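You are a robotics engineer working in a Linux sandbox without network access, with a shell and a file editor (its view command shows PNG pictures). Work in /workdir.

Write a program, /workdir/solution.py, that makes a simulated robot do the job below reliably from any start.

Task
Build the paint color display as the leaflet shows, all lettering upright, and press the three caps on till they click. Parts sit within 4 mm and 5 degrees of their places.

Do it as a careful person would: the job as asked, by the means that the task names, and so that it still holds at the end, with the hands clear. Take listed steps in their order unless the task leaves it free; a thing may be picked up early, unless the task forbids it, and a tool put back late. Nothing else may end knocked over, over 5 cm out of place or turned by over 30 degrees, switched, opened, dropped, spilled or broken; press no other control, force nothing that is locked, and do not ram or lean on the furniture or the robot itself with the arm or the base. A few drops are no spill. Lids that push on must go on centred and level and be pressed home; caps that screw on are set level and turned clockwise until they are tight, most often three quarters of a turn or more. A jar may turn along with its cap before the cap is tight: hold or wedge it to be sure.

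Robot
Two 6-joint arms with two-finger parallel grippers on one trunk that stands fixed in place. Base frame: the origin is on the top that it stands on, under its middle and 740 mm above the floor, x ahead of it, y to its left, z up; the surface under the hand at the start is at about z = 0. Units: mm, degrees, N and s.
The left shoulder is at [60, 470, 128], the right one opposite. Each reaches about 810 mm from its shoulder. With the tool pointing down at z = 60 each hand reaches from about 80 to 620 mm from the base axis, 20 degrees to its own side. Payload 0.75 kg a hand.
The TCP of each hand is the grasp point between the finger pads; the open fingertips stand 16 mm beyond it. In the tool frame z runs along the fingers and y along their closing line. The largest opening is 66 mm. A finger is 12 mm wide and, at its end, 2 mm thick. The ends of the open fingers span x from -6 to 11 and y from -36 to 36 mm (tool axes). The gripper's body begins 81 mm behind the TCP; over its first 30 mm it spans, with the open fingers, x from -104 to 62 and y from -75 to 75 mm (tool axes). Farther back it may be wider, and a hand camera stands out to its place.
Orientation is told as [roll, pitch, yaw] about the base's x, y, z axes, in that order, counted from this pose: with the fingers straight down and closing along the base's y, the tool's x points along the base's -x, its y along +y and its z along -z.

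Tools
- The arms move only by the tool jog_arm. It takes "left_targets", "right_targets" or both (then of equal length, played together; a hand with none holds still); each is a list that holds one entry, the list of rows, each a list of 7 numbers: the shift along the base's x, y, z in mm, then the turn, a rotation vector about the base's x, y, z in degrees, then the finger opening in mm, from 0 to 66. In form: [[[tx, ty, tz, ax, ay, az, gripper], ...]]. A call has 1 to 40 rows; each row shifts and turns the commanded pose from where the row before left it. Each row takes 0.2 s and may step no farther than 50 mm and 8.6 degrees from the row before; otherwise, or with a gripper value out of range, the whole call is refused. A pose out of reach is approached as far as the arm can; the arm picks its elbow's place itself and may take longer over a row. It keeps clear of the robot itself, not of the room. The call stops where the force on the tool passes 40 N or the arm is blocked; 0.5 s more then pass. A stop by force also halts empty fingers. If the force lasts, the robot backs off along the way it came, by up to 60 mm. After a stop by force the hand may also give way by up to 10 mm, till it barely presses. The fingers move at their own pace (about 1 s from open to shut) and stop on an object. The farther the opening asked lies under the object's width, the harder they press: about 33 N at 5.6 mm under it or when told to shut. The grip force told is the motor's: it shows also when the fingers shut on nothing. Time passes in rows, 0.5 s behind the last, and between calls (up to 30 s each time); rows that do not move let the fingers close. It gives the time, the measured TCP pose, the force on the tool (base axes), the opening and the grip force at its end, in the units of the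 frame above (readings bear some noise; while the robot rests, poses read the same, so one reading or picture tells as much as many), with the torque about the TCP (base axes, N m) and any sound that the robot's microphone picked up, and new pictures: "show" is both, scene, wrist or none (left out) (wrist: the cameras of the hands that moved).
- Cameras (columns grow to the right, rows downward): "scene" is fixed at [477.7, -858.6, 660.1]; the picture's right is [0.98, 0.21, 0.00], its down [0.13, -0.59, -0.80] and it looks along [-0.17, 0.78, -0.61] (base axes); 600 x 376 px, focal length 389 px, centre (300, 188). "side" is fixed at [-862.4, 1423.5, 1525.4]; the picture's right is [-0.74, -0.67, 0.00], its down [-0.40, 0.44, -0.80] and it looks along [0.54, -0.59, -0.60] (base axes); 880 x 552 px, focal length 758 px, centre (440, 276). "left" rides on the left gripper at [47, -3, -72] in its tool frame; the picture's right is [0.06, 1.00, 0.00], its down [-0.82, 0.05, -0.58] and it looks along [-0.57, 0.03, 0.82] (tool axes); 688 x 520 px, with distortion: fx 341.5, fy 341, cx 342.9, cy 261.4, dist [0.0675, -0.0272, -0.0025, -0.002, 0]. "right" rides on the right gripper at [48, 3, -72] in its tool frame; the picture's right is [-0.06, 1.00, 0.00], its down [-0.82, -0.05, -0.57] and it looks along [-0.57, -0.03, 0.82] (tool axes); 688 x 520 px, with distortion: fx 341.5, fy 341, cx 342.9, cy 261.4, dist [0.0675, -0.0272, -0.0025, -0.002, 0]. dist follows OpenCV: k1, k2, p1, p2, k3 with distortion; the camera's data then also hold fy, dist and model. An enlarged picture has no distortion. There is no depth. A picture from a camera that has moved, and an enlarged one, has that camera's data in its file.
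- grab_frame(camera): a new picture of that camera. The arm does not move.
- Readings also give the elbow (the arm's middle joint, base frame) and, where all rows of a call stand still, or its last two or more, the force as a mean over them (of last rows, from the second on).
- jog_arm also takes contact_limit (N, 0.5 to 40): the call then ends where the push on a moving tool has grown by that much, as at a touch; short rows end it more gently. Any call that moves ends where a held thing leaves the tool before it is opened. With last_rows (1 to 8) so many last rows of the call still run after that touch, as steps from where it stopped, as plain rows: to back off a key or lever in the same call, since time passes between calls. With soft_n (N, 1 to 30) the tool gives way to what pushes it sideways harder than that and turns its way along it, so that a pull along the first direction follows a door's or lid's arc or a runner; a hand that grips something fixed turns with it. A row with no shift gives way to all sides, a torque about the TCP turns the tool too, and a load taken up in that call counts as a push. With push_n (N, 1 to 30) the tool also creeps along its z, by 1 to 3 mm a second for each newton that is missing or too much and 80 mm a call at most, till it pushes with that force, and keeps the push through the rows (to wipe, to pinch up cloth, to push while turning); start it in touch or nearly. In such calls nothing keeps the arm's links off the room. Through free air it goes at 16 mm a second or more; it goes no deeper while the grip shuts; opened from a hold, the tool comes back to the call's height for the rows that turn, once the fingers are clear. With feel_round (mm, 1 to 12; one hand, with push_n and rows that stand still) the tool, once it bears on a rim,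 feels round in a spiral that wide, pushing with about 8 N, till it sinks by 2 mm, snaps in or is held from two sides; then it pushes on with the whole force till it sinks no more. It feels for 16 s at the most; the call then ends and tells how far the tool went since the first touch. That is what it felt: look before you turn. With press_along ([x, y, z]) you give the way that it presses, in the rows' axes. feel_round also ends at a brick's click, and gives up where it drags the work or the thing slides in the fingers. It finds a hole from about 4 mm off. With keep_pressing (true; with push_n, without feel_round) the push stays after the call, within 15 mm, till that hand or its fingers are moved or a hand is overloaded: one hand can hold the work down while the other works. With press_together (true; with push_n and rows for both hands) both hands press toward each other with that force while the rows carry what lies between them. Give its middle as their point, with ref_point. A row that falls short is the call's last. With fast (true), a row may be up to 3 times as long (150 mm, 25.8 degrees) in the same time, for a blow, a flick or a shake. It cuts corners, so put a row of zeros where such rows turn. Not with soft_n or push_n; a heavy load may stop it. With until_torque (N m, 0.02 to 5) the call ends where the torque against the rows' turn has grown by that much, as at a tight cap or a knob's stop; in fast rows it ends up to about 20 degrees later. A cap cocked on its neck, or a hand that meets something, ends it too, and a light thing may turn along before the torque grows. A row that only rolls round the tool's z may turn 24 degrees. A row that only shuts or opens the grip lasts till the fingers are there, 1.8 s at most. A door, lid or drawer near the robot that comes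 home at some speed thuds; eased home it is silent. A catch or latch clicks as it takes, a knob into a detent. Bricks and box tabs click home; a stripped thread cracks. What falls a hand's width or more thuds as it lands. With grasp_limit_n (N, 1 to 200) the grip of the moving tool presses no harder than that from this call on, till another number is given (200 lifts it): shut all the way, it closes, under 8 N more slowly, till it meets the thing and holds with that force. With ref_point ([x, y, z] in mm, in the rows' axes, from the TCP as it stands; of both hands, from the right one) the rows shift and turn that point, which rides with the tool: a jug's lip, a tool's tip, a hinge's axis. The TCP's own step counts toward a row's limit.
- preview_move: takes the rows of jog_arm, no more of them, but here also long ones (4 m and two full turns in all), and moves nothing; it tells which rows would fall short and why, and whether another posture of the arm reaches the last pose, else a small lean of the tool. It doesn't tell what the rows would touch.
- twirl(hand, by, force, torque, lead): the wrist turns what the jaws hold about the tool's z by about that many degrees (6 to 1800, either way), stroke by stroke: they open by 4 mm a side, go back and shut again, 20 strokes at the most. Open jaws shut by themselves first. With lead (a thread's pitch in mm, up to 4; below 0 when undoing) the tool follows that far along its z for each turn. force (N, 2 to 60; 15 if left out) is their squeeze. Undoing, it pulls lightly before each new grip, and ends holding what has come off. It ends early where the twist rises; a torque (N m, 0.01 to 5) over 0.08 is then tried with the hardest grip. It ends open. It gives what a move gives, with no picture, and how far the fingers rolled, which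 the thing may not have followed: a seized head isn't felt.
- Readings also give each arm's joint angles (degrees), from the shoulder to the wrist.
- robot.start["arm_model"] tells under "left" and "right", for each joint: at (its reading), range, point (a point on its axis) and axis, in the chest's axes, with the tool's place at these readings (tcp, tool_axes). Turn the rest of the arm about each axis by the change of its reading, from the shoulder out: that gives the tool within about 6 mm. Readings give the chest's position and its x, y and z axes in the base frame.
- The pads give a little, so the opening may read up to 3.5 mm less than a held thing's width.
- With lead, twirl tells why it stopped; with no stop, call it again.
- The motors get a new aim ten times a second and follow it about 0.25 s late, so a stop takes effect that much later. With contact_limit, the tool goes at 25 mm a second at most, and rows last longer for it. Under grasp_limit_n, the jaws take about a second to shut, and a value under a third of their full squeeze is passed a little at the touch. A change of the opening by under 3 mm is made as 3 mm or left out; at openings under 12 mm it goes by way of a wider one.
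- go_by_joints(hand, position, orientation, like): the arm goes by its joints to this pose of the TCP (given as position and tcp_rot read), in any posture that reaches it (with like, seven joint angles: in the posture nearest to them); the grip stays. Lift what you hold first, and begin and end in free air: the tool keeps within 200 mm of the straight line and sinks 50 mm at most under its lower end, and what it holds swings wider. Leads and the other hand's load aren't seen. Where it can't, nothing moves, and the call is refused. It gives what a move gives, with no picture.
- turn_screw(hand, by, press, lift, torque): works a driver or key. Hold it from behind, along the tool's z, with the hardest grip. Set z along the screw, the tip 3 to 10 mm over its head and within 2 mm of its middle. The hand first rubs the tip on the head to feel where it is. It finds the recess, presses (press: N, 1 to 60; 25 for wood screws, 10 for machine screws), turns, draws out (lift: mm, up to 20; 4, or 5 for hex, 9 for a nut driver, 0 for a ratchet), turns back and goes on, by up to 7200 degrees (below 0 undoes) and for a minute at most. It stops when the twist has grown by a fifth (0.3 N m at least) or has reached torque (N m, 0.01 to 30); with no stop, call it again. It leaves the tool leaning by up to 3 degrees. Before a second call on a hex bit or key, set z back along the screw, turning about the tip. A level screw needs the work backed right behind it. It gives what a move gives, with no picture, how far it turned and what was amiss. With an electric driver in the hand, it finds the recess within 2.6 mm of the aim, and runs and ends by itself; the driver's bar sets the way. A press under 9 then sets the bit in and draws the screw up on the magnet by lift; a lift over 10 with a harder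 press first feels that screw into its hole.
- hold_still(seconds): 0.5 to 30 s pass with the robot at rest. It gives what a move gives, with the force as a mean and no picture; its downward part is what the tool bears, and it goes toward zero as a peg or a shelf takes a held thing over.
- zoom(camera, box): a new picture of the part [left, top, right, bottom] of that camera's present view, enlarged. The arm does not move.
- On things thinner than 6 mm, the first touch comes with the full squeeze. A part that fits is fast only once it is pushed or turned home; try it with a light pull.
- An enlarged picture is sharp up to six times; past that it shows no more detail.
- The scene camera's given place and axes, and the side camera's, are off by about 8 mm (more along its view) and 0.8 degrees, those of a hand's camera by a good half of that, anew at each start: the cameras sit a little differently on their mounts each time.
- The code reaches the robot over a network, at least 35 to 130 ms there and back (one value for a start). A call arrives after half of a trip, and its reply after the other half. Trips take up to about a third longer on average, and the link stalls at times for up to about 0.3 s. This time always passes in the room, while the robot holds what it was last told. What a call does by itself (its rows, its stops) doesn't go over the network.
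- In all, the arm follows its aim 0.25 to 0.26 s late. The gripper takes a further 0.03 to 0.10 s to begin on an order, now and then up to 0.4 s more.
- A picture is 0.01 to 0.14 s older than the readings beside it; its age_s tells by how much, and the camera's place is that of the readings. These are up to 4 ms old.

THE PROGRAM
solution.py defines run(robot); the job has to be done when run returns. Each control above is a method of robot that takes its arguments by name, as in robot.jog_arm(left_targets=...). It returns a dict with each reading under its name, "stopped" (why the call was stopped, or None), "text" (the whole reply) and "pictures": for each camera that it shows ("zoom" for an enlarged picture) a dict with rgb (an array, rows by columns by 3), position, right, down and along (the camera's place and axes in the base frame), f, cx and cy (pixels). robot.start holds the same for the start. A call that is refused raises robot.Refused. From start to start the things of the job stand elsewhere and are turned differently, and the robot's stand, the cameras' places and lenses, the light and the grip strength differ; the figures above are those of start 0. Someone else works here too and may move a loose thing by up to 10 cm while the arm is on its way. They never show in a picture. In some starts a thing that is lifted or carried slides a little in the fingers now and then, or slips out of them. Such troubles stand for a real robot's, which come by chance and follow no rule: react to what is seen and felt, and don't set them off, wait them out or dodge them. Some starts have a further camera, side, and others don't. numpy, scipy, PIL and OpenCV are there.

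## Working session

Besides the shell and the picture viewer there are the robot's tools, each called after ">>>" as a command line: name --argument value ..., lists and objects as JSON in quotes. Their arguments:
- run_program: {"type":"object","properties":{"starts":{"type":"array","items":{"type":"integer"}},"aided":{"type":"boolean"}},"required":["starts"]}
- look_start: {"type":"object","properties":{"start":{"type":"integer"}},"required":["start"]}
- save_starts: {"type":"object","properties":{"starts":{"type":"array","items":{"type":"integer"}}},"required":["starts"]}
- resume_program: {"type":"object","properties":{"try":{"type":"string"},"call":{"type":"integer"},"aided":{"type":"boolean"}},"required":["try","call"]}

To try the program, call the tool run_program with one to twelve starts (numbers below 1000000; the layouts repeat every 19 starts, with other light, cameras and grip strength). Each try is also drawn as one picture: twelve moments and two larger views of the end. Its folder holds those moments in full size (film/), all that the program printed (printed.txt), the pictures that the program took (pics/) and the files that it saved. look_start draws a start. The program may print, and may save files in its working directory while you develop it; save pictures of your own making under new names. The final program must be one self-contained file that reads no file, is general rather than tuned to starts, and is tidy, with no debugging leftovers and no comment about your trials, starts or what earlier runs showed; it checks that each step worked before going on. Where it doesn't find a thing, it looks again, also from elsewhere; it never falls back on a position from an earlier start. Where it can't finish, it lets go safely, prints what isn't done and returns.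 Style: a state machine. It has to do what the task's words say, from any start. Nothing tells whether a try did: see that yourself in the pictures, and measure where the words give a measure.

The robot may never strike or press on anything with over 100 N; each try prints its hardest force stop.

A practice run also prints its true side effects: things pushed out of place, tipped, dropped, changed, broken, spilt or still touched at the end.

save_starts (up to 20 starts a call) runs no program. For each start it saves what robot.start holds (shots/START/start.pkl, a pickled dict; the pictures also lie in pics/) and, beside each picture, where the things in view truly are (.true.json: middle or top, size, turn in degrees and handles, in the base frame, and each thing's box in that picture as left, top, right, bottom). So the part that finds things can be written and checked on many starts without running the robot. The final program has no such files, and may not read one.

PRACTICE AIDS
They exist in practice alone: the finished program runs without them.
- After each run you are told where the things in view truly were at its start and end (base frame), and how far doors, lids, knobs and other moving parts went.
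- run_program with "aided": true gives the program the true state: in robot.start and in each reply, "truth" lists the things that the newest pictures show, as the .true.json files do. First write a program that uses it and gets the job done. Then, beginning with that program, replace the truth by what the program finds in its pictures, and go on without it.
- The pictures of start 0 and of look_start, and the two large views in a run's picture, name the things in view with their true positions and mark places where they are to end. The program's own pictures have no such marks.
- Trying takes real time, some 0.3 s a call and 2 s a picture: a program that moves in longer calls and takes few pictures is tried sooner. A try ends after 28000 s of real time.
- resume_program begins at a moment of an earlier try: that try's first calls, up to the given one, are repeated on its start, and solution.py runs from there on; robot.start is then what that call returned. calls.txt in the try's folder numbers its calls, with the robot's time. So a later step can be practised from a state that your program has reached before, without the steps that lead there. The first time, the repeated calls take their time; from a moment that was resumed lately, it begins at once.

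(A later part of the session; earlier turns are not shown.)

```bash
cd /workdir; cat src/60_motion* src/70_space*
```

```text
# ---------------------------------------------------------------------------- moving the arms

class Arms:
    """Moves the arms along paths of joint readings.

    Friction holds each joint short of its aim, so the aim leads by an amount that depends on
    the way the joint turns.  The amounts are trimmed as the arm is seen to move, for long moves
    and for fine ones apart.
    """

    def __init__(self, robot, belief):
        self.robot, self.belief = robot, belief
        self.reading = robot.start
        self.aim = dict(belief.joints)
        self.anchored = dict.fromkeys(HANDS, False)
        self.way = {hand: np.zeros(6, int) for hand in HANDS}
        self.trim = {hand: np.zeros((2, 6)) for hand in HANDS}
        self.fine = {hand: np.array([[0, -0.17, -0.35, 0, 0, 0], [0, 0.05, -0.15, 0, 0, 0]]) * DEG for hand in HANDS}
        self.grip = dict.fromkeys(HANDS, OPEN)
        self.heard = ""

    def _take(self, reply):
        self.reading = reply
        self.heard += str(reply.get("heard") or "")
        for hand in HANDS:
            self.belief.take_joints(hand, read_joints(reply, hand))
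            self.belief.opening[hand] = reply[hand + "_gripper_width"]

    @staticmethod
    def _leads(q):
        """How far the aim has to lie beyond each joint for it to turn down (row 0) or up (row 1)."""
        reach = UPPER_ARM * np.sin(q[1] + BEND) + FOREARM * np.sin(q[1] + q[2])
        return np.array([[-0.13, -0.0056 * (reach - 70), -0.55, -0.13, -0.16, -0.2],
                         [0.15, -0.002 * (reach - 300), -0.03, 0.18, 0.14, 0.2]]) * DEG

    def _lead(self, hand, q, way):
        return (self._leads(q) + self.trim[hand])[way, np.arange(6)]

    def _play(self, hand, aims, **options):
        """Sends aims as rows; raises a Setback if the robot does not go through with them."""
        rows, T = [], forward(hand, self.aim[hand])
        for aim in aims:
            before, T = T, forward(hand, aim)
            step, spin = T[:3, 3] - before[:3, 3], unrot(T[:3, :3] @ before[:3, :3].T) / DEG
            parts = int(max(np.linalg.norm(step) / 49, np.linalg.norm(spin) / 8.5)) + 1
            rows += [[*(step / parts).tolist(), *(spin / parts).tolist(), float(self.grip[hand])]] * parts
        for first in range(0, len(rows), 40):
            self._take(self.robot.jog_arm(**{hand + "_targets": [rows[first:first + 40]]}, **options))
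            trouble = self.reading["stopped"] or next((key for key in self.reading if "out of reach" in key), None)
            if trouble:
                self.aim[hand], self.anchored[hand] = self.belief.joints[hand], False
                raise Setback(f"the {hand} arm stopped: {trouble}")
        self.aim[hand] = aims[-1]

    def anchor(self, hand):
        """Makes the robot's commanded pose known, by giving it outright.  For free air."""
        if self.anchored[hand]:
            return
        aim = self.belief.joints[hand] + self._lead(hand, self.belief.joints[hand], np.ones(6, int)) / 2
        T = forward(hand, aim)
        R = T[:3, :3] @ DOWN
        angles = np.degrees([np.arctan2(R[2, 1], R[2, 2]), -np.arcsin(R[2, 0]), np.arctan2(R[1, 0], R[0, 0])])
        try:
            self._take(self.robot.go_by_joints(hand=hand, position=T[:3, 3].tolist(), orientation=angles.tolist(),
                                               like=list(self.reading[hand + "_joint angles"])))
        except self.robot.Refused:
            return
        self.aim[hand], self.anchored[hand] = aim, True

    def _aims(self, hand, path, here):
        """The aims for a path; a joint that turns round first gets time to take up its slack."""
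        aims, way = [], self.way[hand]
        for q in path:
            turned = np.where(abs(q - here) > 1e-4, q > here, way).astype(int)
            if not aims and (turned != way).any():
                aims += [here + 0.85 * self._lead(hand, here, turned) + 0.15 * self._lead(hand, here, way)] * 2
            way, here = turned, q
            aims.append(q + self._lead(hand, q, way))
        self.way[hand] = way
        return aims + aims[-1:] * 2

    def follow(self, hand, path, free=True):
        """Goes through joint readings, one for each row.  In free air the leads are trimmed."""
        start = self.belief.joints[hand]
        self._play(hand, self._aims(hand, path, start))
        if free and self.anchored[hand]:
            late = path[-1] - path[len(path) * 3 // 4 - 1] if len(path) > 1 else path[-1] - start
            clear = (abs(late) > 0.25 * DEG) & ((late > 0) == self.way[hand])
            short = np.clip(path[-1] - self.belief.joints[hand], -0.5 * DEG, 0.5 * DEG)
            self.trim[hand][self.way[hand], np.arange(6)] += 0.25 * short * clear

    def sweep(self, hand, corners, pace):
        """Goes straight in the joints from corner to corner, by at most `pace` mm a row."""
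        path, here = [], self.belief.joints[hand]
        for corner in corners:
            shares = np.linspace(0, 1, 9)
            poses = [forward(hand, here + s * (corner - here)) for s in shares]
            far, turned = np.max([apart(a, b) for a, b in zip(poses, poses[1:])], 0) * 8
            count = int(1.3 * max(far / pace, turned / (8 * DEG))) + 2
            t = np.arange(1, count + 1) / count
            path += [here + s * (corner - here) for s in t - 0.3 * np.sin(2 * np.pi * t) / (2 * np.pi)] + [corner]
            here = corner
        self.follow(hand, path[:-1])

    def line(self, hand, start, goal, pace):
        """The joint readings along a straight line of the tool."""
        step, spin = goal[:3, 3] - start[:3, 3], unrot(start[:3, :3].T @ goal[:3, :3])
        count = int(max(np.linalg.norm(step) / pace, np.linalg.norm(spin) / (0.4 * pace * DEG))) + 1
        path = [self.belief.joints_for(hand, pose(start[:3, :3] @ rot(spin * s), start[:3, 3] + step * s))
                for s in np.arange(1, count + 1) / count]
        if min(joint_room(q) for q in path) < -4 * DEG:
            raise Setback(f"the {hand} arm cannot reach that far")
        return path

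    def slide(self, hand, goal, pace=8.0, free=True):
        self.follow(hand, self.line(hand, self.belief.tool(hand), goal, pace), free)

    def _nudge(self, hand, change):
        """Turns some joints a little; the aims of the others go to where friction holds them."""
        here = self.belief.joints[hand]
        way = self.way[hand] = np.where(change == 0, self.way[hand], change > 0).astype(int)
        leads = self._leads(here) + self.fine[hand]
        aim = here + np.where(change == 0, leads.mean(0), change + leads[way, np.arange(6)])
        self._play(hand, [(aim + self.aim[hand]) / 2, aim, aim])

    def relax(self, hand):
        self._nudge(hand, np.zeros(6))

    def swung(self, hand, points, height, q=None):
        """Joint readings with the shoulder turned till the tool's points are at a height."""
        q = (self.belief.joints[hand] if q is None else q).copy()
        for _ in range(3):
            _, _, tool, axes, pivots = self.belief.true_links(hand, q)
            middle = apply(tool, points).mean(0)
            q[1] += (height - middle[2]) / np.cross(axes[1], middle - pivots[1])[2]
        return q

    def swing(self, hand, points, height):
        """Raises or lowers points of the tool by the shoulder alone, which keeps them in line."""
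        self._nudge(hand, self.swung(hand, points, height) - self.belief.joints[hand])

    def align(self, hand, goal, points, within, above=None, tries=18):
        """Corrects the other joints till a swing brings the tool's points onto the goal's.

        The points stay at their height, or that far above the goal.  The joints move by jerks,
        so the wrist's, with their short levers, do most of it.  Gives the miss that is left.
        """
        wanted = apply(goal, points)
        level = apply(self.belief.tool(hand), points)[:, 2].mean() if above is None else wanted[:, 2].mean() + above
        for attempt in range(tries + 1):
            _, _, tool, axes, pivots = self.belief.true_links(hand, self.swung(hand, points, wanted[:, 2].mean()))
            at = apply(tool, points)
            miss = np.linalg.norm((wanted - at) * [1, 1, 0.5], axis=1).max()
            tilt = unrot(goal[:3, :3] @ tool[:3, :3].T)
            if miss < within + 0.06 * max(attempt - 4, 0) and np.linalg.norm(tilt) < 1.2 * DEG or attempt == tries:
                return miss
            J = np.cross(axes[:, None], at - pivots[:, None]).reshape(6, -1).T / np.sqrt(len(points))
            change = self._fewest_joints(np.vstack([J, 25 * axes.T]),
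                                         np.r_[(wanted - at).ravel() / np.sqrt(len(points)), 25 * tilt])
            change[1] = self._keep_height(hand, points, change, level)
            meant = self.belief.joints[hand] + change
            self._nudge(hand, change)
            gains = np.where((np.arange(2)[:, None] == self.way[hand]) | (change == 0), 0.2, 0.06)
            self.fine[hand] += gains * np.clip(meant - self.belief.joints[hand], -0.5 * DEG, 0.5 * DEG)

    @staticmethod
    def _fewest_joints(J, error):
        """The change of the joints that removes an error best, given that each one that moves adds its own."""
        lever, best = np.linalg.norm(J, axis=0) * [1, 0, 1, 1, 1, 1], (np.inf, None)
        for chosen in filter(any, itertools.product((False, True), repeat=5)):
            moving, change = np.array([chosen[0], True, *chosen[1:]]), np.zeros(6)
            change[moving] = np.linalg.solve(J[:, moving].T @ J[:, moving] + 100 * np.eye(moving.sum()),
                                             J[:, moving].T @ error)
            cost = ((J @ change - error) ** 2).sum() + ((0.07 * DEG * lever[moving]) ** 2).sum()
            best = min(best, (cost, change), key=lambda entry: entry[0])
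        return best[1]

    def _keep_height(self, hand, points, change, level):
        """The shoulder's turn that keeps the points near a level while the other joints change."""
        _, _, tool, axes, pivots = self.belief.true_links(hand)
        middle = apply(tool, points).mean(0)
        rise = np.cross(axes, middle - pivots)[:, 2]
        gained = middle[2] - level + rise @ change - rise[1] * change[1]
        return 0.0 if -2 < gained < 3 else -gained / rise[1]

    def push(self, hand, force):
        """Presses straight down for a few seconds."""
        self._play(hand, [self.aim[hand]] * 14, push_n=force, press_along=[0, 0, -1])
        self.aim[hand], self.anchored[hand] = self.belief.joints[hand], False

    def set_grip(self, hand, opening):
        """Opens or shuts the fingers and returns the opening that they come to."""
        self.grip[hand] = opening
        self._play(hand, [self.aim[hand]] * 2)
        return self.belief.opening[hand]
# ---------------------------------------------------------------------------- free space

HAZE = Boxes.of((0, 720, -640, 640, 0, 185), (560, 720, -640, 640, 0, 280))


def wall(belief):
    """The wall stands right behind the leaflet."""
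    leaflet = next(thing for thing in belief.things if thing.kind == "leaflet")
    x = apply(leaflet.local, [(-336, 174, 0), (84, 174, 0)])[:, 0].max() if leaflet.known else 635.0
    return Boxes.of((x, 1000, -1200, 1200, 0, 900))


class Space:
    """What one arm must keep clear of, with the thing that it holds.

    Until the table has been surveyed, the gripper stays above all that may stand on it.
    """

    def __init__(self, belief, hand, without=(), other_arm=True, more=()):
        self.belief, self.hand = belief, hand
        held = [thing for thing in belief.things if thing.parent == hand]
        self.load = Boxes.join(thing.shape.boxes.at(thing.local) for thing in held if thing not in without)
        self.solids = Boxes.join([belief.thing_boxes([*held, *without]), MAST, ARM_FEET, TABLE, wall(belief), *more]
                                 + ([belief.arm_boxes(OTHER[hand]).grown(4)] if other_arm else []))
        self.haze = Boxes.of() if belief.surveyed else HAZE

    def clearance(self, q, opening, finger_bonus=0.0):
        upper, fore, tool = self.belief.true_links(self.hand, q)[:3]
        upper, palm = UPPER_BOX.at(upper), Boxes.join([PALM, self.load]).at(tool)
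        fingers = finger_boxes(opening).at(tool)
        return min(Boxes.join([upper, FORE_BOX.at(fore), palm]).gap(self.solids),
                   fingers.gap(self.solids) + finger_bonus,
                   Boxes.join([palm, fingers]).gap(Boxes.join([upper, self.haze])))

    def cost(self, T, opening):
        """How awkward a pose of the tool is to work in; infinite if it is barred."""
        q = self.belief.joints_for(self.hand, T)
        if strain(q) == np.inf:
            return np.inf
        clearance = self.clearance(q, opening, finger_bonus=5.0)
        return np.inf if clearance < 4.5 else strain(q) + 1.5 * (max(13 - clearance, 0) / 8) ** 2

    def _free(self, a, b, opening, margins, grace):
        """Whether the straight way in the joints is clear; the margin grows away from its ends."""
        length = abs(b - a) @ [550, 550, 450, 220, 250, 120] + 1e-6
        way = 0.0
        while way < length:
            margin = min(margins[0], margins[1] + 0.1 * max(way - grace, 0),
                         margins[2] + 0.1 * max(length - way - grace, 0))
            spare = self.clearance(a + (b - a) * way / length, opening) - margin
            if spare < 0:
                return False
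            way += max(spare + 0.7 * margin, 6.0)
        return True

    def _way_out(self, q, opening):
        """Joint readings that lead up and out of a tight place, found by small random steps."""
        belief, rng, trail, room = self.belief, np.random.default_rng(0), [], self.clearance(q, opening)
        while room < 25 and len(trail) < 30:
            T, best = belief.tool(self.hand, q), (-np.inf, q, room)
            for step, spin in zip(rng.normal([0, 0, 3], 5, (30, 3)), rng.normal(0, 2 * DEG, (30, 3))):
                there = belief.joints_for(self.hand, shift(step) @ T @ turn(spin))
                if joint_room(there) > min(joint_room(q), 0):
                    gained = self.clearance(there, opening)
                    if gained > min(room - 0.3, 12):
                        best = max(best, (gained + 0.25 * step[2], there, gained), key=lambda entry: entry[0])
            _, q, room = best
            trail.append(q)
        return trail

    def route(self, goal, opening, thorough=True):
        """Corners of a clear way to the goal's joint readings: A* over ever more sampled poses."""
        belief, hand, rng = self.belief, self.hand, np.random.default_rng(0)
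        start = belief.joints[hand]
        nodes = [start, goal]
        for q, back, up in itertools.product((start, goal), (0, 35, 70), (0, 30, 70, 150)):
            nodes.append(belief.joints_for(hand, shift(Z * up) @ belief.tool(hand, q) @ shift(Z * -back)))
        nodes += [q - np.eye(6)[1] * lift * DEG for q in (start, goal) for lift in (8, 20)]
        stages = ((12, 16, 25, 1.5), (60, 15, 90, 1.5), (80, 12, 90, 2.5), (160, 9, 200, 4.0))
        for extra, widest, grace, leeway in stages[:4 if thorough else 2]:
            for share in rng.uniform(-0.1, 1.1, extra):
                nodes.append(start + share * (goal - start) + rng.normal([0, -20, 0, 0, 0, 0], 22) * DEG)
            for q in (start, goal) * (extra // 6):
                nodes.append(belief.joints_for(hand, shift(rng.normal([0, 0, 25], 35)) @ belief.tool(hand, q)))
            nodes = nodes[:2] + [q for q in nodes[2:] if joint_room(q) > 0 and self.clearance(q, opening) > 10]
            if leeway > 2:
                nodes += self._way_out(start, opening) + self._way_out(goal, opening)
            margins = [self.clearance(q, opening) - leeway for q in nodes]
            queue, closed = [(0.0, 0.0, [0])], set()
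            while queue:
                _, cost, path = heapq.heappop(queue)
                last = path[-1]
                if last in closed or last and not self._free(nodes[path[-2]], nodes[last], opening,
                                                             (widest, margins[path[-2]], margins[last]), grace):
                    continue
                if last == 1:
                    return [nodes[k] for k in path[1:]]
                closed.add(last)
                for k in set(range(len(nodes))) - closed:
                    way = cost + 0.15 + np.linalg.norm(nodes[k] - nodes[last])
                    heapq.heappush(queue, (way + np.linalg.norm(nodes[k] - goal), way, path + [k]))
        raise Setback(f"no clear way for the {hand} arm")
```

```bash
cd /workdir; cat src/75_planning* src/80_skills*
```

```text
# ---------------------------------------------------------------------------- grips, seats and plans

PAD, FINGERTIP = shift([2.5, 0, 8]), shift([2.5, 0, 16])
SPARE, BACK = 14.0, 70.0    # the opening beyond a part's width, and the length of the approach

Grip = collections.namedtuple("Grip", "tool width cost")    # the tool's pose in the part's frame
Hold = collections.namedtuple("Hold", "cost hand grip skew spare", defaults=[np.eye(4), SPARE])
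Plan = collections.namedtuple("Plan", "cost thing first way place second")

# Where room is short, the hand comes askew, off centre or less wide open; the grip puts that right.
SQUEEZES = ([(PAD @ turn(axis * angle * DEG) @ inv(PAD), SPARE) for axis in (X, Z) for angle in (-12, 12)]
            + [(shift(Y * 4), SPARE), (shift(Y * -4), SPARE), (np.eye(4), 7.0)])


@functools.lru_cache(None)
def grips(kind):
    """The ways to hold a kind of part."""
    def family(faces, width, lengthwise, heights, pitches, cost=0.0):
        return [Grip(face @ flip @ shift([x, 0, z]) @ turn(Y * pitch * DEG) @ pose(DOWN) @ inv(PAD), width,
                     cost + (pitch / 60) ** 2 + 0.5 * (x / 40) ** 2 + 0.1 * k)
                for face in faces for flip in (np.eye(4), HALF_TURN) for x in lengthwise
                for k, z in enumerate(heights) for pitch in pitches]

    upright, flat = [np.eye(4)], [FLAT, inv(FLAT)]
    families = {
        "post": lambda: (family(upright, 22, [0], [POST_TOP - 18, POST_TOP - 45], range(-90, 91, 15))
                         + family([turn(Z * 90 * DEG)], 24, [0], [POST_TOP - 18, POST_TOP - 45],
                                  range(-90, 91, 15), 0.3)),
        "slat": lambda: (family(upright, 10, [-30, -20, -10, 0, 10, 20, 30], [3, 7], range(-60, 61, 12))
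                         + family(flat, 32, [-30, -15, 0, 15, 30], [5, 7], range(-30, 31, 15), 1.0)),
        "sign": lambda: (family(upright, 8, [-40, -20, 0, 20, 40], [6], range(-45, 46, 15))
                         + family(upright, 8, [50, 55], [7, 10], range(55, 76, 5), -1.0)
                         + family(upright, 8, [-50, -55], [7, 10], range(-75, -54, 5), -1.0)
                         + family(flat, 32, [-40, -20, 0, 20, 40], [5.5, 7], range(-30, 31, 15), 1.0)),
        "rail": lambda: family(upright, 28, [-60, -40, -20, 0, 20, 40, 60], [4, 6.5], range(-45, 46, 15)),
        "cap": lambda: family([turn(Z * yaw * DEG) for yaw in range(0, 180, 20)], 23, [0], [0, 2], range(-45, 46, 15))}
    return [grip for grip in families[kind]() if PALM.at(grip.tool).gap(SHAPES[kind].boxes) > 5]


class Seat:
    """A part's place in the plinth's frame.

    `entry` is the height above it at which the part meets its guides, `fence` how much higher
    than that other things stand close by, and `tips` are its points that have to go in.
    """

    def __init__(self, name, kind, place, entry, tips, posts=(), fence=0.0):
        self.name, self.kind, self.place, self.entry, self.posts = name, kind, shift(place), entry, posts
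        self.tips, self.fence = np.array(tips, float), fence
        self.play = 4.0 if kind == "sign" else 8.0    # how far the fingers open to let go
        self.aside = -12.0 if kind == "sign" else 0.0    # how far off the row the part is measured
        self.thing = None

    def turns(self):
        return [turn(Z * yaw * DEG) for yaw in range(0, 360, 30 if self.kind == "cap" else 180)]

    def pose(self, belief, plinth):
        """The place on the table, shifted and turned to suit the tops of the posts that guide it."""
        T = self.place
        if self.posts:
            tops = np.array([apply(belief.relative(seat.thing, plinth)[0], Z * POST_TOP) for seat in self.posts])
            span = tops[-1] - tops[0]
            T = pose(rot(Z * np.arctan2(span[1], span[0])), [*tops.mean(0)[:2], T[2, 3]])
        return belief.where(plinth) @ T


def leaflet_steps():
    """The seats in the leaflet's order.  Seen from the sign's side, the left bay is at -x."""
    top = PLINTH_TOP + POST_BODY
    posts = [Seat("post", "post", (k * POST_PITCH, POST_ROW, PLINTH_TOP - POST_FOOT), TENON,
                  [(-9, 0, -88), (9, 0, -88)]) for k in (-1, 0, 1)]
    rows = (("red", "black"), ("orange", "blue"), ("yellow", "green"), ("white", "pink"))
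    slats = [Seat(colour, "slat", ((bay - 0.5) * POST_PITCH, POST_ROW, PLINTH_TOP + 16 + 32 * row),
                  POST_BODY - 32 * row, [(-44, 0, -16), (44, 0, -16)], posts[bay:bay + 2], PIN)
             for row, colours in enumerate(rows) for bay, colour in enumerate(colours)]
    rail = Seat("rail", "rail", (0, POST_ROW, top + 6), PIN, [(-100, 0, -6), (100, 0, -6)], posts)
    caps = [Seat("cap", "cap", (post.place[0, 3], POST_ROW, top + 23.5), PIN - 12, [(0, 0, -11.5)], [post])
            for post in posts]
    sign = Seat("sign", "sign", (0, SLOT_ROW, PLINTH_TOP - SLOT_DEPTH + 16), SLOT_DEPTH, [(-60, 0, -16), (60, 0, -16)])
    return posts + slats + [rail] + caps + [sign]


class Planner:
    """Chooses hand and grip for a part, and a way from hand to hand where one grip will not do."""

    def __init__(self, belief, plinth, thing, more=(), without=(), failed=()):
        self.belief, self.plinth, self.thing, self.failed = belief, plinth, thing, failed
        self.spaces = {hand: Space(belief, hand, [thing, *without], other_arm=False, more=more) for hand in HANDS}

    @staticmethod
    def _alike(hold, other):
        far, turned = apart(hold.grip.tool, other.grip.tool)
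        return hold.hand == other.hand and far < 15 and turned < 20 * DEG

    def _sorted(self, holds):
        """The possible holds, best first; those like one that has failed count as worse."""
        holds = [hold._replace(cost=hold.cost + sum(self._alike(hold, other) for other in self.failed))
                 for hold in holds if hold.cost < np.inf]
        return sorted(holds, key=lambda hold: hold.cost)

    def _standing(self, hold, T):
        """The cost of picking up or setting down the part at the pose T."""
        space, tool, opening = self.spaces[hold.hand], T @ hold.grip.tool @ hold.skew, hold.grip.width + hold.spare
        cost = space.cost(tool, opening) if tool[2, 2] < 0.1 else np.inf
        for other in (tool @ shift(Z * -BACK / 2), tool @ shift(Z * -BACK), shift(Z * 40) @ tool):
            cost = cost if cost == np.inf else max(cost, space.cost(other, opening))
        return 0.6 * cost

    def picks(self):
        """The holds with which the part can be taken, best first; its present one if it is held."""
        thing = self.thing
        if thing.parent in HANDS:
            return [Hold(0.0, thing.parent, Grip(inv(thing.local), self.belief.opening[thing.parent] + 1.5, 0.0))]
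        T = self.belief.where(thing)

        def rated(holds):
            return self._sorted(hold._replace(cost=hold.cost + self._standing(hold, T)) for hold in holds)

        plain = [Hold(0.3 * grip.cost, hand, grip) for hand in HANDS for grip in grips(thing.kind)]
        holds = rated(plain)
        if (not holds or holds[0].cost > 1.8) and thing.parent is None:
            holds += rated(Hold(hold.cost + 1.0, hold.hand, hold.grip, *squeeze) for hold in plain for squeeze in SQUEEZES)
        return sorted(holds, key=lambda hold: hold.cost)

    def placing(self, seat, hand, grip):
        """The cost of seating the part with a hold, its best turn there, and the height to let go at."""
        best, space, T = (np.inf, None, None), self.spaces[hand], seat.pose(self.belief, self.plinth)
        for spin in seat.turns():
            tool = T @ spin @ grip.tool
            cost = max(strain(inverse(hand, shift(Z * height) @ tool)) for height in (seat.entry, seat.entry + seat.fence + 15))
            heights = np.linspace(seat.entry - 20, 0, int(seat.entry // 8)) if seat.kind == "slat" else [0.0]
            for height in heights if cost < best[0] else []:
                here = space.cost(shift(Z * height) @ tool, grip.width + seat.play - 2)
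                if here == np.inf:
                    break
                total = cost + 0.5 * here + height / 50 + 0.7 * grip.cost
                best = min(best, (total, spin, height), key=lambda entry: entry[0])
        return best

    def _placings(self, seat):
        return self._sorted(Hold(self.placing(seat, hand, grip)[0], hand, grip)
                            for hand in HANDS for grip in grips(seat.kind))

    def pressing(self, spot, depth):
        """The best hand and pose for pressing a spot down with the shut fingertips."""
        best = (np.inf, None, None)
        for hand, yaw, pitch in itertools.product(HANDS, range(0, 360, 15), (0, 15, 30, 45)):
            tool = pose(rot(Z * yaw * DEG) @ rot(Y * pitch * DEG) @ DOWN, spot) @ inv(FINGERTIP)
            cost = max(self.spaces[hand].cost(shift(Z * height) @ tool, 0.0) for height in (25, 0, -depth))
            best = min(best, (cost + pitch / 40, hand, tool), key=lambda entry: entry[0])
        if best[0] == np.inf:
            raise Setback(f"no way to press on the {self.thing.name}")
        return best[1:]

    def _spots(self, grip):
        """Poses at which the part, as a grip holds it, could rest on the table with room round it."""
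        rng, solids, spots = np.random.default_rng(0), self.spaces["left"].solids, []
        solids = Boxes(*(field[solids.centre[:, 2] > 0] for field in (solids.centre, solids.axes, solids.half)))
        shape = self.thing.shape
        rest = (shift(Z * shape.size[2] / 2) if abs(grip.tool[2, 1]) < 0.7 else
                shift(Z * shape.size[1] / 2) @ (FLAT if grip.tool[1, 2] < 0 else inv(FLAT)))
        for x, y, yaw in rng.uniform([70, -380, 0], [540, 380, 2 * np.pi], (900, 3)):
            T = pose(rot(Z * yaw), [x, y, 0]) @ rest
            if shape.boxes.at(T).gap(solids) > 22:
                spots.append(T)
        return spots

    @staticmethod
    def _airy_places():
        rng = np.random.default_rng(0)
        return [pose(rot(Z * rng.uniform(0, 2 * np.pi)) @ rot(rng.normal(0, [0.7, 0.5, 0])),
                     rng.uniform([150, -130, 150], [450, 130, 330])) for _ in range(500)]

    def _ranked(self, firsts, seconds, places, suits):
        """Pairs of holds with a place, in the order of their costs as far as the postures tell them."""
        tables = [np.array([[hold.cost + 0.6 * strain(inverse(hold.hand, T @ hold.grip.tool)) for T in places]
                            for hold in holds]).reshape(len(holds), len(places)) for holds in (firsts, seconds)]
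        barred = np.array([[0 if suits(a, b) else np.inf for b in seconds] for a in firsts])
        costs = tables[0][:, None] + tables[1][None] + barred.reshape(len(firsts), len(seconds), 1)
        for index in np.argsort(costs, None)[:20000]:
            i, j, k = np.unravel_index(index, costs.shape)
            if costs[i, j, k] < np.inf:
                yield costs[i, j, k], i, j, k

    def _best(self, way, firsts, seconds, places, suits, cost_of):
        best, looked = Plan(np.inf, self.thing, None, way, None, None), 0
        for bound, i, j, k in self._ranked(firsts, seconds, places, suits):
            looked += best.cost < np.inf
            if bound > best.cost or looked > 300:
                break
            cost = firsts[i].cost + seconds[j].cost + cost_of(i, j, k)
            if cost < best.cost:
                best = Plan(cost, self.thing, firsts[i], way, places[k], seconds[j])
        return best

    def by_table(self, firsts, seconds):
        """The best way to set the part down so that it can be taken with one of the second holds."""
        spots = self._spots(firsts[0].grip)
        down = functools.lru_cache(None)(lambda i, k: self._standing(Hold(*firsts[i][:3]), spots[k]))
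        up = functools.lru_cache(None)(lambda j, k: self._standing(seconds[j], spots[k]))
        return self._best("table", firsts, seconds, spots, lambda a, b: True, lambda i, j, k: down(i, k) + up(j, k))

    @staticmethod
    def _share(first, second):
        """Whether two hands can hold a part at once."""
        return first.hand != second.hand and all(
            gripper_boxes(first.grip.width + SPARE).at(first.grip.tool @ shift(Z * -a)).gap(
                gripper_boxes(second.grip.width + SPARE).at(second.grip.tool @ shift(Z * -b))) > 7
            for a, b in ((0, 0), (0, 30), (30, 0)))

    def by_air(self, firsts, seconds):
        """The best way to pass the part from hand to hand."""
        places = self._airy_places()

        @functools.lru_cache(None)
        def held(second, index, k):
            hand, grip = (seconds if second else firsts)[index][1:3]
            tool = places[k] @ grip.tool
            costs = [self.spaces[hand].cost(tool @ shift(Z * -back), OPEN) for back in (0, BACK)]
            return 0.6 * max(costs), self.belief.joints_for(hand, tool)

        def cost_of(i, j, k):
            (first, qa), (second, qb) = held(False, i, k), held(True, j, k)
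            if first + second == np.inf:
                return np.inf
            arms = [self.belief.arm_boxes(hold.hand, q, hold.grip.width) for hold, q in ((firsts[i], qa), (seconds[j], qb))]
            return first + second if arms[0].gap(arms[1]) > 7 else np.inf

        return self._best("air", firsts, seconds, places, self._share, cost_of)

    def _varied(self, holds, count):
        """The best holds of each hand, leaving out near twins."""
        chosen = []
        for hold in holds:
            same = [other for other in chosen if other.hand == hold.hand]
            if len(same) < count and not any(self._alike(hold, other) for other in same):
                chosen.append(hold)
        return chosen

    def aside(self, picks):
        """The best plan that puts the part down where it is in nobody's way."""
        if not picks:
            return Plan(np.inf, self.thing, None, "table", None, None)
        return self.by_table(self._varied(picks, 12), [Hold(0.0, hand, grip) for hand in HANDS
                                                       for grip in grips(self.thing.kind) if grip.cost in (0.0, 1.0)])

    def plan(self, seat):
        """The best plan that brings the part to its seat."""
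        picks = self.picks()
        best = Plan(np.inf, self.thing, None, "seat", None, None)
        for hold in picks:
            if hold.cost < best.cost:
                cost = hold.cost + self.placing(seat, hold.hand, hold.grip)[0]
                best = min(best, best._replace(cost=cost, first=hold), key=lambda plan: plan.cost)
        if best.cost > 3.0 and picks:
            firsts, seconds = self._varied(picks, 24), self._varied(self._placings(seat), 12)
            detours = [(self.by_air, 2.5)] + ([] if seat.kind == "post" else [(self.by_table, 1.5)])
            for search, extra in detours:
                plan = search(firsts, seconds)
                best = min(best, plan._replace(cost=plan.cost + extra), key=lambda plan: plan.cost)
        return best
# ---------------------------------------------------------------------------- getting about and looking

SURVEY = [(220, 60, 300, 10, 0), (330, 130, 290, 8, 0), (120, 170, 300, 12, -80), (130, 290, 310, 22, 0),
          (280, 300, 300, 15, 0), (260, 500, 300, 17, 20), (430, 470, 280, 14, 0), (430, 280, 270, 5, 0)]
PARK = {hand: pose(DOWN, [250, 430 * SIDE[hand], 300]) for hand in HANDS}


class Scout:
    """Moves the arms through free space and brings their cameras to bear."""

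    def __init__(self, robot):
        self.belief = belief = Belief(robot.start)
        self.plinth, _, holder, _ = (belief.add(name, name) for name in ("plinth", "tray", "holder", "leaflet"))
        self.seats = leaflet_steps()
        self.parts = [belief.add(seat.name, seat.kind)
                      for seat in sorted(self.seats, key=lambda seat: -SHAPES[seat.kind].size.max())]
        for k, post in enumerate(part for part in self.parts if part.kind == "post"):
            belief.put(post, holder, shift([(k - 1) * HOLDER_PITCH, HOLDER_ROW, 93 - HOLDER_TOP]),
                       spread([0.7, 0.7, 0.3], [0.5, 0.5, 1.0]))
            post.known = False
        self.arms, self.eyes = Arms(robot, belief), Eyes(robot, belief)
        self.fixed_cameras = [camera for camera in belief.camera if camera not in HANDS]
        self.rng = np.random.default_rng(0)

    def held(self, hand):
        return next((thing for thing in self.parts if thing.parent == hand), None)

    def go(self, hand, T):
        """Takes a clear way to a pose of the tool."""
        belief, goal, opening = self.belief, self.belief.joints_for(hand, T), self.belief.opening[hand]
        if joint_room(goal) < -3 * DEG:
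            raise Setback(f"the {hand} arm cannot reach that far")
        if abs(goal - belief.joints[hand]).max() < 0.5 * DEG:
            return
        try:
            corners = Space(belief, hand).route(goal, opening, thorough=False)
        except Setback:
            if T is not PARK[hand] and not self.held(OTHER[hand]):
                self.go(OTHER[hand], PARK[OTHER[hand]])
            corners = Space(belief, hand).route(goal, opening)
        tight = min(Space(belief, hand).clearance(q, opening) for q in (belief.joints[hand], goal)) < 8
        self.arms.anchor(hand)
        self.arms.sweep(hand, corners, 20 if tight else 30 if self.held(hand) else 45)
        self.arms.relax(hand)

    def go_with(self, hand, T, opening):
        """Goes to a pose with an empty hand and sets its opening, at whichever end is the safe one."""
        if opening < self.belief.opening[hand] - 1.5:
            self.arms.set_grip(hand, opening)
        self.go(hand, T)
        if opening > self.belief.opening[hand] + 1.5:
            self.arms.set_grip(hand, opening)

    def park(self):
        for hand in sorted(HANDS, key=lambda hand: -self.belief.tool(hand)[1, 3] * SIDE[hand]):
            self.go(hand, PARK[hand])

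    def reach_boxes(self, hand, poses):
        joints = [self.belief.joints_for(hand, T) for T in poses]
        return Boxes.join(self.belief.arm_boxes(hand, q, OPEN) for q in joints if q is not None)

    def make_room(self, hand, poses):
        """Parks the idle arm if it is close to where the other one is going to work."""
        other = OTHER[hand]
        if not self.held(other) and self.reach_boxes(hand, poses).gap(self.belief.arm_boxes(other), 60) < 60:
            self.go(other, PARK[other])

    def withdraw(self, hand):
        """Backs an empty hand away from what is near it, by the way that leaves most room."""
        belief, tool = self.belief, self.belief.tool(hand)
        space, best = Space(belief, hand), (-np.inf, None)
        for way in (-tool[:3, 2], Z, unit(Z - tool[:3, 2])):
            least = np.inf
            for far in (8, 16, 25, 35, 45, 55, 65, 75):
                q = belief.joints_for(hand, shift(way * far) @ tool)
                if joint_room(q) < -3 * DEG:
                    break
                room = space.clearance(q, belief.opening[hand])
                least = min(least, room)
                if far >= 25:
                    best = max(best, (least + 0.3 * min(room, 20) - 0.02 * far, way * far), key=lambda entry: entry[0])
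        if best[1] is not None:
            self.arms.slide(hand, shift(best[1]) @ tool, 8, free=False)

    def lift(self, hand, least=0.0):
        """Raises a held part until it is free of its guides."""
        belief, tool, space = self.belief, self.belief.tool(hand), Space(self.belief, hand)
        goals = [shift(Z * height) @ tool for height in np.arange(least, 170, 10)]
        goal = next((T for T in goals if space.load.at(T).gap(space.solids) > 6), goals[0])
        if apart(tool, goal)[0] > 1:
            self.arms.slide(hand, goal, 5, free=False)

    def survey(self, again=False):
        """Looks over the table with all cameras; a second time from other poses, till all is found."""
        belief = self.belief
        self.park()
        for camera in self.fixed_cameras if again else []:
            self.eyes.study(camera)
        for hand in ("right", "left"):
            for place in SURVEY:
                x, y, z, pitch, yaw = self.rng.normal(place, np.array([30, 30, 10, 6, 25]) * again)
                T = pose(rot(Z * yaw * SIDE[hand] * DEG) @ rot(Y * pitch * DEG) @ DOWN, [x, y * SIDE[hand], z])
                if not (again and all(thing.known for thing in belief.things)) and Space(belief, hand).cost(T, OPEN) < np.inf:
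                    self.go_with(hand, T, OPEN)
                    self.eyes.study(hand, calibrating=True)
            self.go(hand, PARK[hand])
        for camera in [] if again else self.fixed_cameras:
            self.eyes.study(camera, calibrating=True)

    def search_round(self, thing):
        """Looks at the table round the place where a thing was last known to be."""
        points, used = np.array([[*self.belief.where(thing)[:2, 3], 25]]), []
        for hand in sorted(HANDS, key=lambda hand: -points[0, 1] * SIDE[hand]) * 2:
            if not thing.known and self.watch(hand, points, np.diag([1, 1, 0]), used):
                self.eyes.study(hand)

    def _viewpoints(self, hand, points, shunned, used, more):
        """Poses from which a hand's camera sees the points anew, and across the shunned directions."""
        belief, target, options = self.belief, points.mean(0), []
        things, robot = belief.thing_boxes(), Boxes.join([belief.arm_boxes(OTHER[hand]), MAST])
        for azimuth, elevation, far in itertools.product(np.arange(0, 360, 20) * DEG, np.array([12, 28, 45, 62]) * DEG,
                                                         (200, 270, 360, 470)):
            ray = -rot(Z * azimuth) @ rot(Y * -elevation) @ X
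            eye, level = target - far * ray, unit(np.cross(Z, ray))
            shown = 1 - (things.hide(eye, points, 16) | robot.hide(eye, points, 3)).mean()
            worth = shown ** 2 * (1.1 - ray @ shunned @ ray) * 450 / (far + 250)
            worth *= np.prod([0.5 for place in used if ray @ unit(target - place) > 0.9])
            for slant, roll in itertools.product((12 * DEG, 27 * DEG), np.arange(0, 360, 60) * DEG):
                R = rot(ray * roll) @ np.c_[np.cross(level, ray), level, ray] @ rot(Y * slant)
                T = pose(R, eye - R @ belief.mount[hand][:3, 3])
                q = inverse(hand, T)
                if joint_room(q) > 4 * DEG:
                    options.append((worth - 0.03 * (strain(q) + abs(q - belief.joints[hand]).max()), T))
        space = Space(belief, hand, more=more)
        for _, T in sorted(options, key=lambda option: -option[0])[:600]:
            q = belief.joints_for(hand, T)
            if joint_room(q) > 0 and space.clearance(q, OPEN) > 22:
                yield T

    def watch(self, hand, points, shunned, used, more=()):
        """Brings a hand's camera to bear on some points and notes its place; says whether it could."""
        belief = self.belief
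        for T in itertools.islice(self._viewpoints(hand, points, shunned, used, more), 0, 12, 3):
            try:
                Space(belief, hand).route(belief.joints_for(hand, T), belief.opening[hand], thorough=False)
            except Setback:
                continue
            self.go_with(hand, T, OPEN)
            used.append(belief.where(belief.camera[hand])[:3, 3])
            return True
        return False

    def watch_thing(self, hand, thing, used):
        """Brings a hand's camera to bear on a thing's broad side."""
        T = self.belief.where(thing)
        shunned = T[:3, :3] @ np.diag([0, 0, 1] if thing.kind == "post" else [1, 0, 0.6]) @ T[:3, :3].T
        return self.watch(hand, apply(T, thing.shape.skin[0][:12]), shunned * (thing.kind != "cap"), used)
```

```bash
cd /workdir; cat src/85_handling* src/87_fitting*
```

```text
# ---------------------------------------------------------------------------- handling the parts

class Worker(Scout):
    """Picks, passes and sets down parts; raises a Setback where that does not work."""

    def examine(self, hand, thing):
        """Measures a loose or held part with a hand's camera; says whether it was made out."""
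        belief, eyes = self.belief, self.eyes
        if thing.parent in HANDS:
            seen = eyes.review(eyes.wide(hand), thing)
        else:
            scan, unseen = eyes.study(hand)
            seen = thing not in unseen and eyes.review(scan, thing)
        if thing.kind in LETTERED and thing.parent is None:
            belief.loosen(thing, in_own_axes(spread([4, 4, 0.7], [1.5, 1.5, 2.5]), thing.local))
        scan = eyes.close(hand, apply(belief.where(thing), thing.shape.skin[0]), 15)
        seen = scan and eyes.track(scan, thing) or seen
        if seen and thing.parent is None:
            eyes.settle(thing)
        if seen and scan and thing.kind in LETTERED:
            eyes.read_upright(scan, thing)
        return seen and thing not in eyes.unread

    def _stand_off(self, hand, thing, tool):
        """Goes to where the hand's camera sees a part from behind the pose for taking it."""
        belief, space = self.belief, Space(self.belief, hand, other_arm=thing.parent in HANDS)
        points = apply(inv(tool) @ belief.where(thing), thing.shape.skin[0])
        backs = [tool @ shift([share * np.clip(points[:, 0].max() - 32, 0, 95), 0, -BACK]) for share in (1, 0.5, 0)]
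        back = next((T for T in backs if space.cost(T, 38.0) < 3), backs[-1])
        self.make_room(hand, [tool, back])
        q = belief.joints_for(hand, back)
        self.go_with(hand, back, next((wide for wide in (OPEN, 50.0) if q is not None and space.clearance(q, wide) > 10), 38.0))

    def _locate(self, hand, thing):
        """Looks at a part from other sides, and gives it up for lost if it does not show."""
        used = [self.belief.where(self.belief.camera[hand])[:3, 3]]
        for _ in range(2):
            if self.watch_thing(hand, thing, used) and self.examine(hand, thing):
                return
        holder = thing.parent
        if holder not in (None, self.plinth, *HANDS) and holder in self.eyes.study(hand)[1]:
            for lost in self.belief.things:
                lost.known &= holder not in (lost, lost.parent)
        elif holder not in HANDS:
            self.belief.lose(thing)
        raise Setback(f"the {thing.name} is not where it was")

    def take(self, thing, hold):
        """Grips a part that rests somewhere or is in the other hand, unless it has moved too far."""
        belief, arms, hand, grip = self.belief, self.arms, hold.hand, hold.grip
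        planned, giver, opening = belief.where(thing) @ grip.tool @ hold.skew, thing.parent, grip.width + hold.spare

        def moved():
            far, turned = apart(planned, belief.where(thing) @ grip.tool @ hold.skew)
            return far > 14 or turned > 12 * DEG

        if giver in HANDS:
            belief.loosen(thing, in_own_axes(spread([1.5, 0.1, 1.5], [0.2, 2.5, 0.2]), thing.local))
        self._stand_off(hand, thing, planned)
        if not self.examine(hand, thing):
            self._locate(hand, thing)
            if not moved():
                self._stand_off(hand, thing, planned)
                self.examine(hand, thing)
        if moved():
            return
        tool, pad = belief.where(thing) @ grip.tool @ hold.skew, PAD[None, :3, 3]
        arms.set_grip(hand, opening)
        corners = [belief.tool(hand), tool @ shift(Z * -55), tool @ shift(Z * -24), shift(Z * 4) @ tool]
        legs = [arms.line(hand, *corners[k:k + 2], pace) for k, pace in enumerate((14, 9, 5))]
        if hold.spare < SPARE or not np.allclose(hold.skew, np.eye(4)):
            arms.follow(hand, legs[0] + legs[1])
            arms.align(hand, corners[2], pad, 0.8)
            arms.slide(hand, corners[3], 3)
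        else:
            arms.follow(hand, sum(legs, []))
        if apart(belief.tool(hand), corners[3])[0] > 7:
            raise Setback(f"the {hand} hand met something on its way to the {thing.name}")
        arms.align(hand, tool, pad, 1.2, tries=3)
        arms.swing(hand, pad, (tool @ PAD)[2, 3])
        miss = untwist(inv(belief.tool(hand) @ inv(hold.skew)) @ belief.where(thing) @ grip.tool)
        width = arms.set_grip(hand, 0.0)
        if not grip.width - 4.5 < width < grip.width + 2:
            arms.set_grip(hand, opening)
            raise Setback(f"the fingers missed the {thing.name}")
        local = twist(miss * [1, 0, 1, 0, 1, 0]) @ inv(grip.tool)    # the fingers centre and square it
        belief.put(thing, hand, local, in_own_axes(spread([1.0, 0.15, 1.0], [0.4, 2.0, 0.4]), local))
        thing.width = width
        if giver in HANDS:
            arms.set_grip(giver, belief.opening[giver] + SPARE)
            arms.slide(giver, belief.tool(giver) @ shift(Z * -50), 8, free=False)
        else:
            self.lift(hand, 38.0)

    def note_losses(self):
        """Gives up for lost what has slipped out of the fingers."""
        for thing in self.parts:
            if thing.parent in HANDS and self.belief.opening[thing.parent] < thing.width - 3:
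                print(f"the {thing.name} has slipped out")
                self.belief.lose(thing)

    def back_off(self):
        """Gets both hands free of whatever they are touching or close to."""
        for hand in HANDS:
            if self.held(hand):
                self.lift(hand)
            elif Space(self.belief, hand).clearance(self.belief.joints[hand], self.belief.opening[hand]) < 8:
                self.withdraw(hand)

    def set_down(self, thing, spot):
        belief, arms, hand = self.belief, self.arms, thing.parent
        tool, pad = spot @ inv(thing.local), PAD[None, :3, 3]
        self.make_room(hand, [tool])
        self.go(hand, shift(Z * 35) @ tool)
        arms.slide(hand, shift(Z * 5) @ tool, 6)
        arms.align(hand, tool, pad, 3.0, tries=2)
        arms.swing(hand, pad, (tool @ PAD)[2, 3] - 3)
        arms.relax(hand)
        rested = shift((belief.where(thing) - spot)[:3, 3] * [1, 1, 0]) @ spot
        arms.set_grip(hand, belief.opening[hand] + SPARE)
        belief.put(thing, None, rested, in_own_axes(spread([2.5, 2.5, 0.3], [0.2, 0.2, 2.5]), rested))
        self.withdraw(hand)

    def track_display(self, scan):
        """Tracks plinth, posts and rail; says whether any of them was seen."""
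        frame = [self.plinth] + [seat.thing for seat in self.seats if seat.thing and seat.kind in ("post", "rail")]
        return any([self.eyes.track(scan, thing) for thing in frame])

    def unsettle(self, shove, lean):
        """Allows for the plinth having been shoved by some mm and the posts tipped by some degrees."""
        self.belief.loosen(self.plinth, spread([shove, shove, 0], [0, 0, 0.4 * shove]))
        foot = adjoint(shift(Z * POST_FOOT))
        for seat in self.seats:
            if seat.thing and seat.kind == "post":
                self.belief.loosen(seat.thing, foot @ spread(0, lean) @ foot.T)

    def find_display(self):
        """Measures the display anew, after something may have struck it."""
        self.unsettle(6.0, 1.2)
        points = apply(self.belief.where(self.plinth), [(x, 0, z) for x in (-135, 135) for z in (-17, 170)])
        for camera in [*self.fixed_cameras, *HANDS]:
            scan = self.eyes.close(camera, points, 30)
            if scan:
                self.track_display(scan)
# ---------------------------------------------------------------------------- fitting a part into its seat

class Fitting:
    """The steps that take a held part into its seat and make sure that it is home."""

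    def __init__(self, worker, thing, seat):
        self.worker, self.belief, self.arms, self.eyes = worker, worker.belief, worker.arms, worker.eyes
        self.thing, self.seat, self.plinth, self.hand = thing, seat, worker.plinth, thing.parent
        planner = Planner(self.belief, self.plinth, thing)
        _, self.spin, self.release = planner.placing(seat, self.hand, planner.picks()[0].grip)
        self.arms.heard = ""

    @property
    def clicked(self):
        return "snap" in self.arms.heard

    @property
    def _tips(self):
        """The part's tips in the tool's frame."""
        return apply(self.thing.local, self.seat.tips)

    @property
    def _mouths(self):
        """Where the tips meet their guides."""
        return apply(shift(Z * self.seat.entry) @ self.seat.pose(self.belief, self.plinth) @ self.spin, self.seat.tips)

    @property
    def _gaps(self):
        return apply(self.belief.tool(self.hand), self._tips) - self._mouths

    @property
    def _depth(self):
        return -self._gaps[:, 2].mean()

    def _tool_at(self, height):
        """The tool's pose with the part upright at a height above its seat."""
        return shift(Z * height) @ self.seat.pose(self.belief, self.plinth) @ self.spin @ inv(self.thing.local)

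    def _raised(self, above):
        """The tool's pose from which a swing brings the tips down to the mouths from that far above."""
        q = self.belief.joints_for(self.hand, self._tool_at(self.seat.entry))
        if q is None:
            raise Setback(f"the place for the {self.seat.name} is out of reach")
        return self.belief.tool(self.hand, self.arms.swung(self.hand, self._tips, self._mouths[0, 2] + above, q))

    def _swing(self, above):
        self.arms.swing(self.hand, self._tips, self._mouths[0, 2] + above)

    def _doubt(self):
        """The covariance of the tips against their guides, along the table's axes."""
        R, total = self.belief.where(self.thing)[:3, :3], np.zeros((3, 3))
        guides = [post.thing for post in self.seat.posts] or [self.plinth]
        for tip, guide in zip(self.seat.tips, (guides[0], guides[-1])):
            J = R @ adjoint(shift(-tip))[:3]
            total += J @ self.belief.doubt(self.thing, guide) @ J.T / len(self.seat.tips)
        return total

    def _sight(self, camera):
        """Measures the held part and the display in enlarged views; says whether both were seen."""
        T, seen = self.belief.where(self.thing), False
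        cuts = [np.vstack([apply(T, self.thing.shape.skin[0]), self._mouths])]
        if self.seat.kind == "post" and camera in HANDS:
            cuts.append(np.vstack([apply(T, self.seat.tips), self._mouths]))
        for points in cuts:
            scan = self.eyes.close(camera, points, 28)
            if scan:
                seen |= all([self.worker.track_display(scan), self.eyes.review(scan, self.thing)])
        return seen

    def _measure(self, shunned):
        """Looks from several sides till the part is well known against its guides."""
        watcher, used = OTHER[self.hand], []
        seen = int(self._sight(self.worker.fixed_cameras[0]))
        for attempt in range(4):
            sizes, ways = np.linalg.eigh(self._doubt() * np.outer([1, 1, 0.5], [1, 1, 0.5]))
            if attempt >= 2 and seen >= 2 and sizes[-1] < 0.7 ** 2:
                break
            points = np.vstack([apply(self.belief.where(self.thing), [*self.seat.tips, (0, 0, 0)]), self._mouths])
            if self.worker.watch(watcher, points, np.outer(ways[:, -1], ways[:, -1]), used, [shunned]):
                if self._sight(watcher):
                    seen += 1
                else:
                    self.eyes.study(watcher)
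        if not seen:
            raise Setback(f"the {self.seat.name} is not seen over its place")

    def hover(self):
        """Brings the part over its seat and measures it there."""
        thing, seat, gripped = self.thing, self.seat, self.thing.local
        poses = [shift(self.belief.where(self.plinth)[:3, 1] * seat.aside) @ self._raised(seat.fence + 15),
                 self._tool_at(self.release)]
        self.worker.make_room(self.hand, poses)
        self.worker.go(self.hand, poses[0])
        self.belief.loosen(thing, in_own_axes(spread([1.0, 0.05, 1.0], [0.1, 2.0, 0.1]), thing.local))
        self._measure(self.worker.reach_boxes(self.hand, poses))
        far, turned = untwist(gripped @ inv(thing.local)).reshape(2, 3)
        say('in hand', far, turned / DEG)
        if np.linalg.norm(far) > 5 or np.linalg.norm(turned) > 6 * DEG:
            raise Setback(f"the {seat.name} has slid in the fingers")
        if apart(self.belief.tool(self.hand), self._raised(seat.fence + 15))[0] > 25:
            raise Setback(f"the place for the {seat.name} has moved")

    def enter(self):
        """Lines the part up and swings its tips into their guides."""
        arms, hand, seat = self.arms, self.hand, self.seat
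        if apart(self.belief.tool(hand), self._raised(seat.fence + 12))[0] > 8:
            arms.slide(hand, self._raised(seat.fence + 13), 4)
        miss = arms.align(hand, self._tool_at(seat.entry + seat.fence / 3), self._tips, 0.7, 11 + seat.fence * 2 / 3)
        if miss < 1.8:
            if seat.fence:
                self._swing(10)
            self._sight(OTHER[hand])
            miss = arms.align(hand, self._tool_at(seat.entry), self._tips, 0.45, 10)
        say('aligned', round(miss, 2), 'h', round(-self._depth, 1), 'sd', np.sqrt(np.diag(self._doubt())))
        if miss > 1.5:
            raise Setback(f"the {seat.name} does not come into line")
        for depth in (7, 13):
            self._swing(-depth)
            self._sight(OTHER[hand])
            say('seen: depth', round(self._depth, 1), self._gaps.ravel())
            if np.linalg.norm(self._gaps[:, :2], axis=1).max() > (4.5 if seat.kind == "cap" else 2.8):
                break
            if self._depth > 4:
                return
        raise Setback(f"the {seat.name} did not enter")

    def lower(self):
        """Takes the part down its guides and lets go."""
        belief, arms, hand, seat = self.belief, self.arms, self.hand, self.seat
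        arms.slide(hand, shift(Z * ((self.release or -4) - seat.entry + self._depth)) @ belief.tool(hand), 3, free=False)
        say('down: height', round(seat.entry - self._depth, 1), 'release', self.release)
        if seat.kind == "cap":
            self._snap(hand)
        elif not self.release and self._depth < seat.entry - 2.5:
            arms.push(hand, 8)
        if self._depth < 5:
            raise Setback(f"the {seat.name} does not go down")
        arms.relax(hand)
        arms.set_grip(hand, belief.opening[hand] + 1.5 + seat.play)
        belief.put(self.thing, self.plinth, inv(belief.where(self.plinth)) @ seat.pose(belief, self.plinth) @ self.spin,
                   spread([0.5, 0.5, 0.5], [0.7, 0.7, 1.0]))
        self.worker.unsettle(1.0, 0.3)
        self.worker.withdraw(hand)

    def _snap(self, hand):
        """Presses down, harder each time, till a cap is heard to click."""
        for force in (10, 16, 22, 28):
            if not self.clicked:
                self.arms.push(hand, force)

    def _home(self):
        """The seat's pose in the plinth's frame, turned the way that the part is."""
        T = inv(self.belief.where(self.plinth)) @ self.seat.pose(self.belief, self.plinth)
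        return min((T @ spin for spin in self.seat.turns()), key=lambda home: apart(home, self.thing.local)[1])

    def offset(self):
        """The shift and turn of the part from its seat."""
        return untwist(inv(self._home()) @ self.thing.local)

    def behold(self):
        """Looks for the part in its guides, at any height; says whether it is there."""
        belief, thing, used, coloured = self.belief, self.thing, [], 0
        for attempt, hand in enumerate([OTHER[self.hand]] * 3 + [self.hand]):
            if attempt and not self.worker.watch_thing(hand, thing, used):
                continue
            scan = self.eyes.close(hand, apply(belief.where(thing), thing.shape.skin[0]), 35)
            if scan and (self.worker.track_display(scan) or attempt):
                places = [shift(Z * height) @ self._home() for height in np.arange(0, self.seat.entry + 5, 5)]
                if self.eyes.find_among(scan, thing, places):
                    return True
                filled, shown = scan.fill(thing, belief.where(self.plinth) @ places[0])
                coloured += filled > 0.85 and shown > 0.5
        return coloured >= 2

    def press(self):
        """Presses the part home with the shut fingertips, on its higher end."""
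        belief, arms, offset, size = self.belief, self.arms, self.offset(), self.thing.shape.size
        along = -np.sign(offset[4]) * min(size[0] / 2 - 22, 60) * (abs(offset[4]) > DEG and self.seat.kind != "cap")
        spot, tip = apply(belief.where(self.thing), [along, 0, size[2] / 2]), FINGERTIP[None, :3, 3]
        self.hand, tool = Planner(belief, self.plinth, self.thing).pressing(spot, 8)
        self.worker.make_room(self.hand, [tool])
        self.worker.go_with(self.hand, shift(Z * 25) @ tool, 0.0)
        arms.slide(self.hand, shift(Z * 9) @ tool, 5)
        arms.align(self.hand, tool, tip, 0.8, 8)
        arms.swing(self.hand, tip, spot[2] - 2)
        if self.seat.kind == "cap":
            self._snap(self.hand)
        else:
            arms.slide(self.hand, shift(Z * -10) @ belief.tool(self.hand), 2, free=False)
        self.worker.unsettle(1.0, 0.3)
        self.worker.withdraw(self.hand)
```

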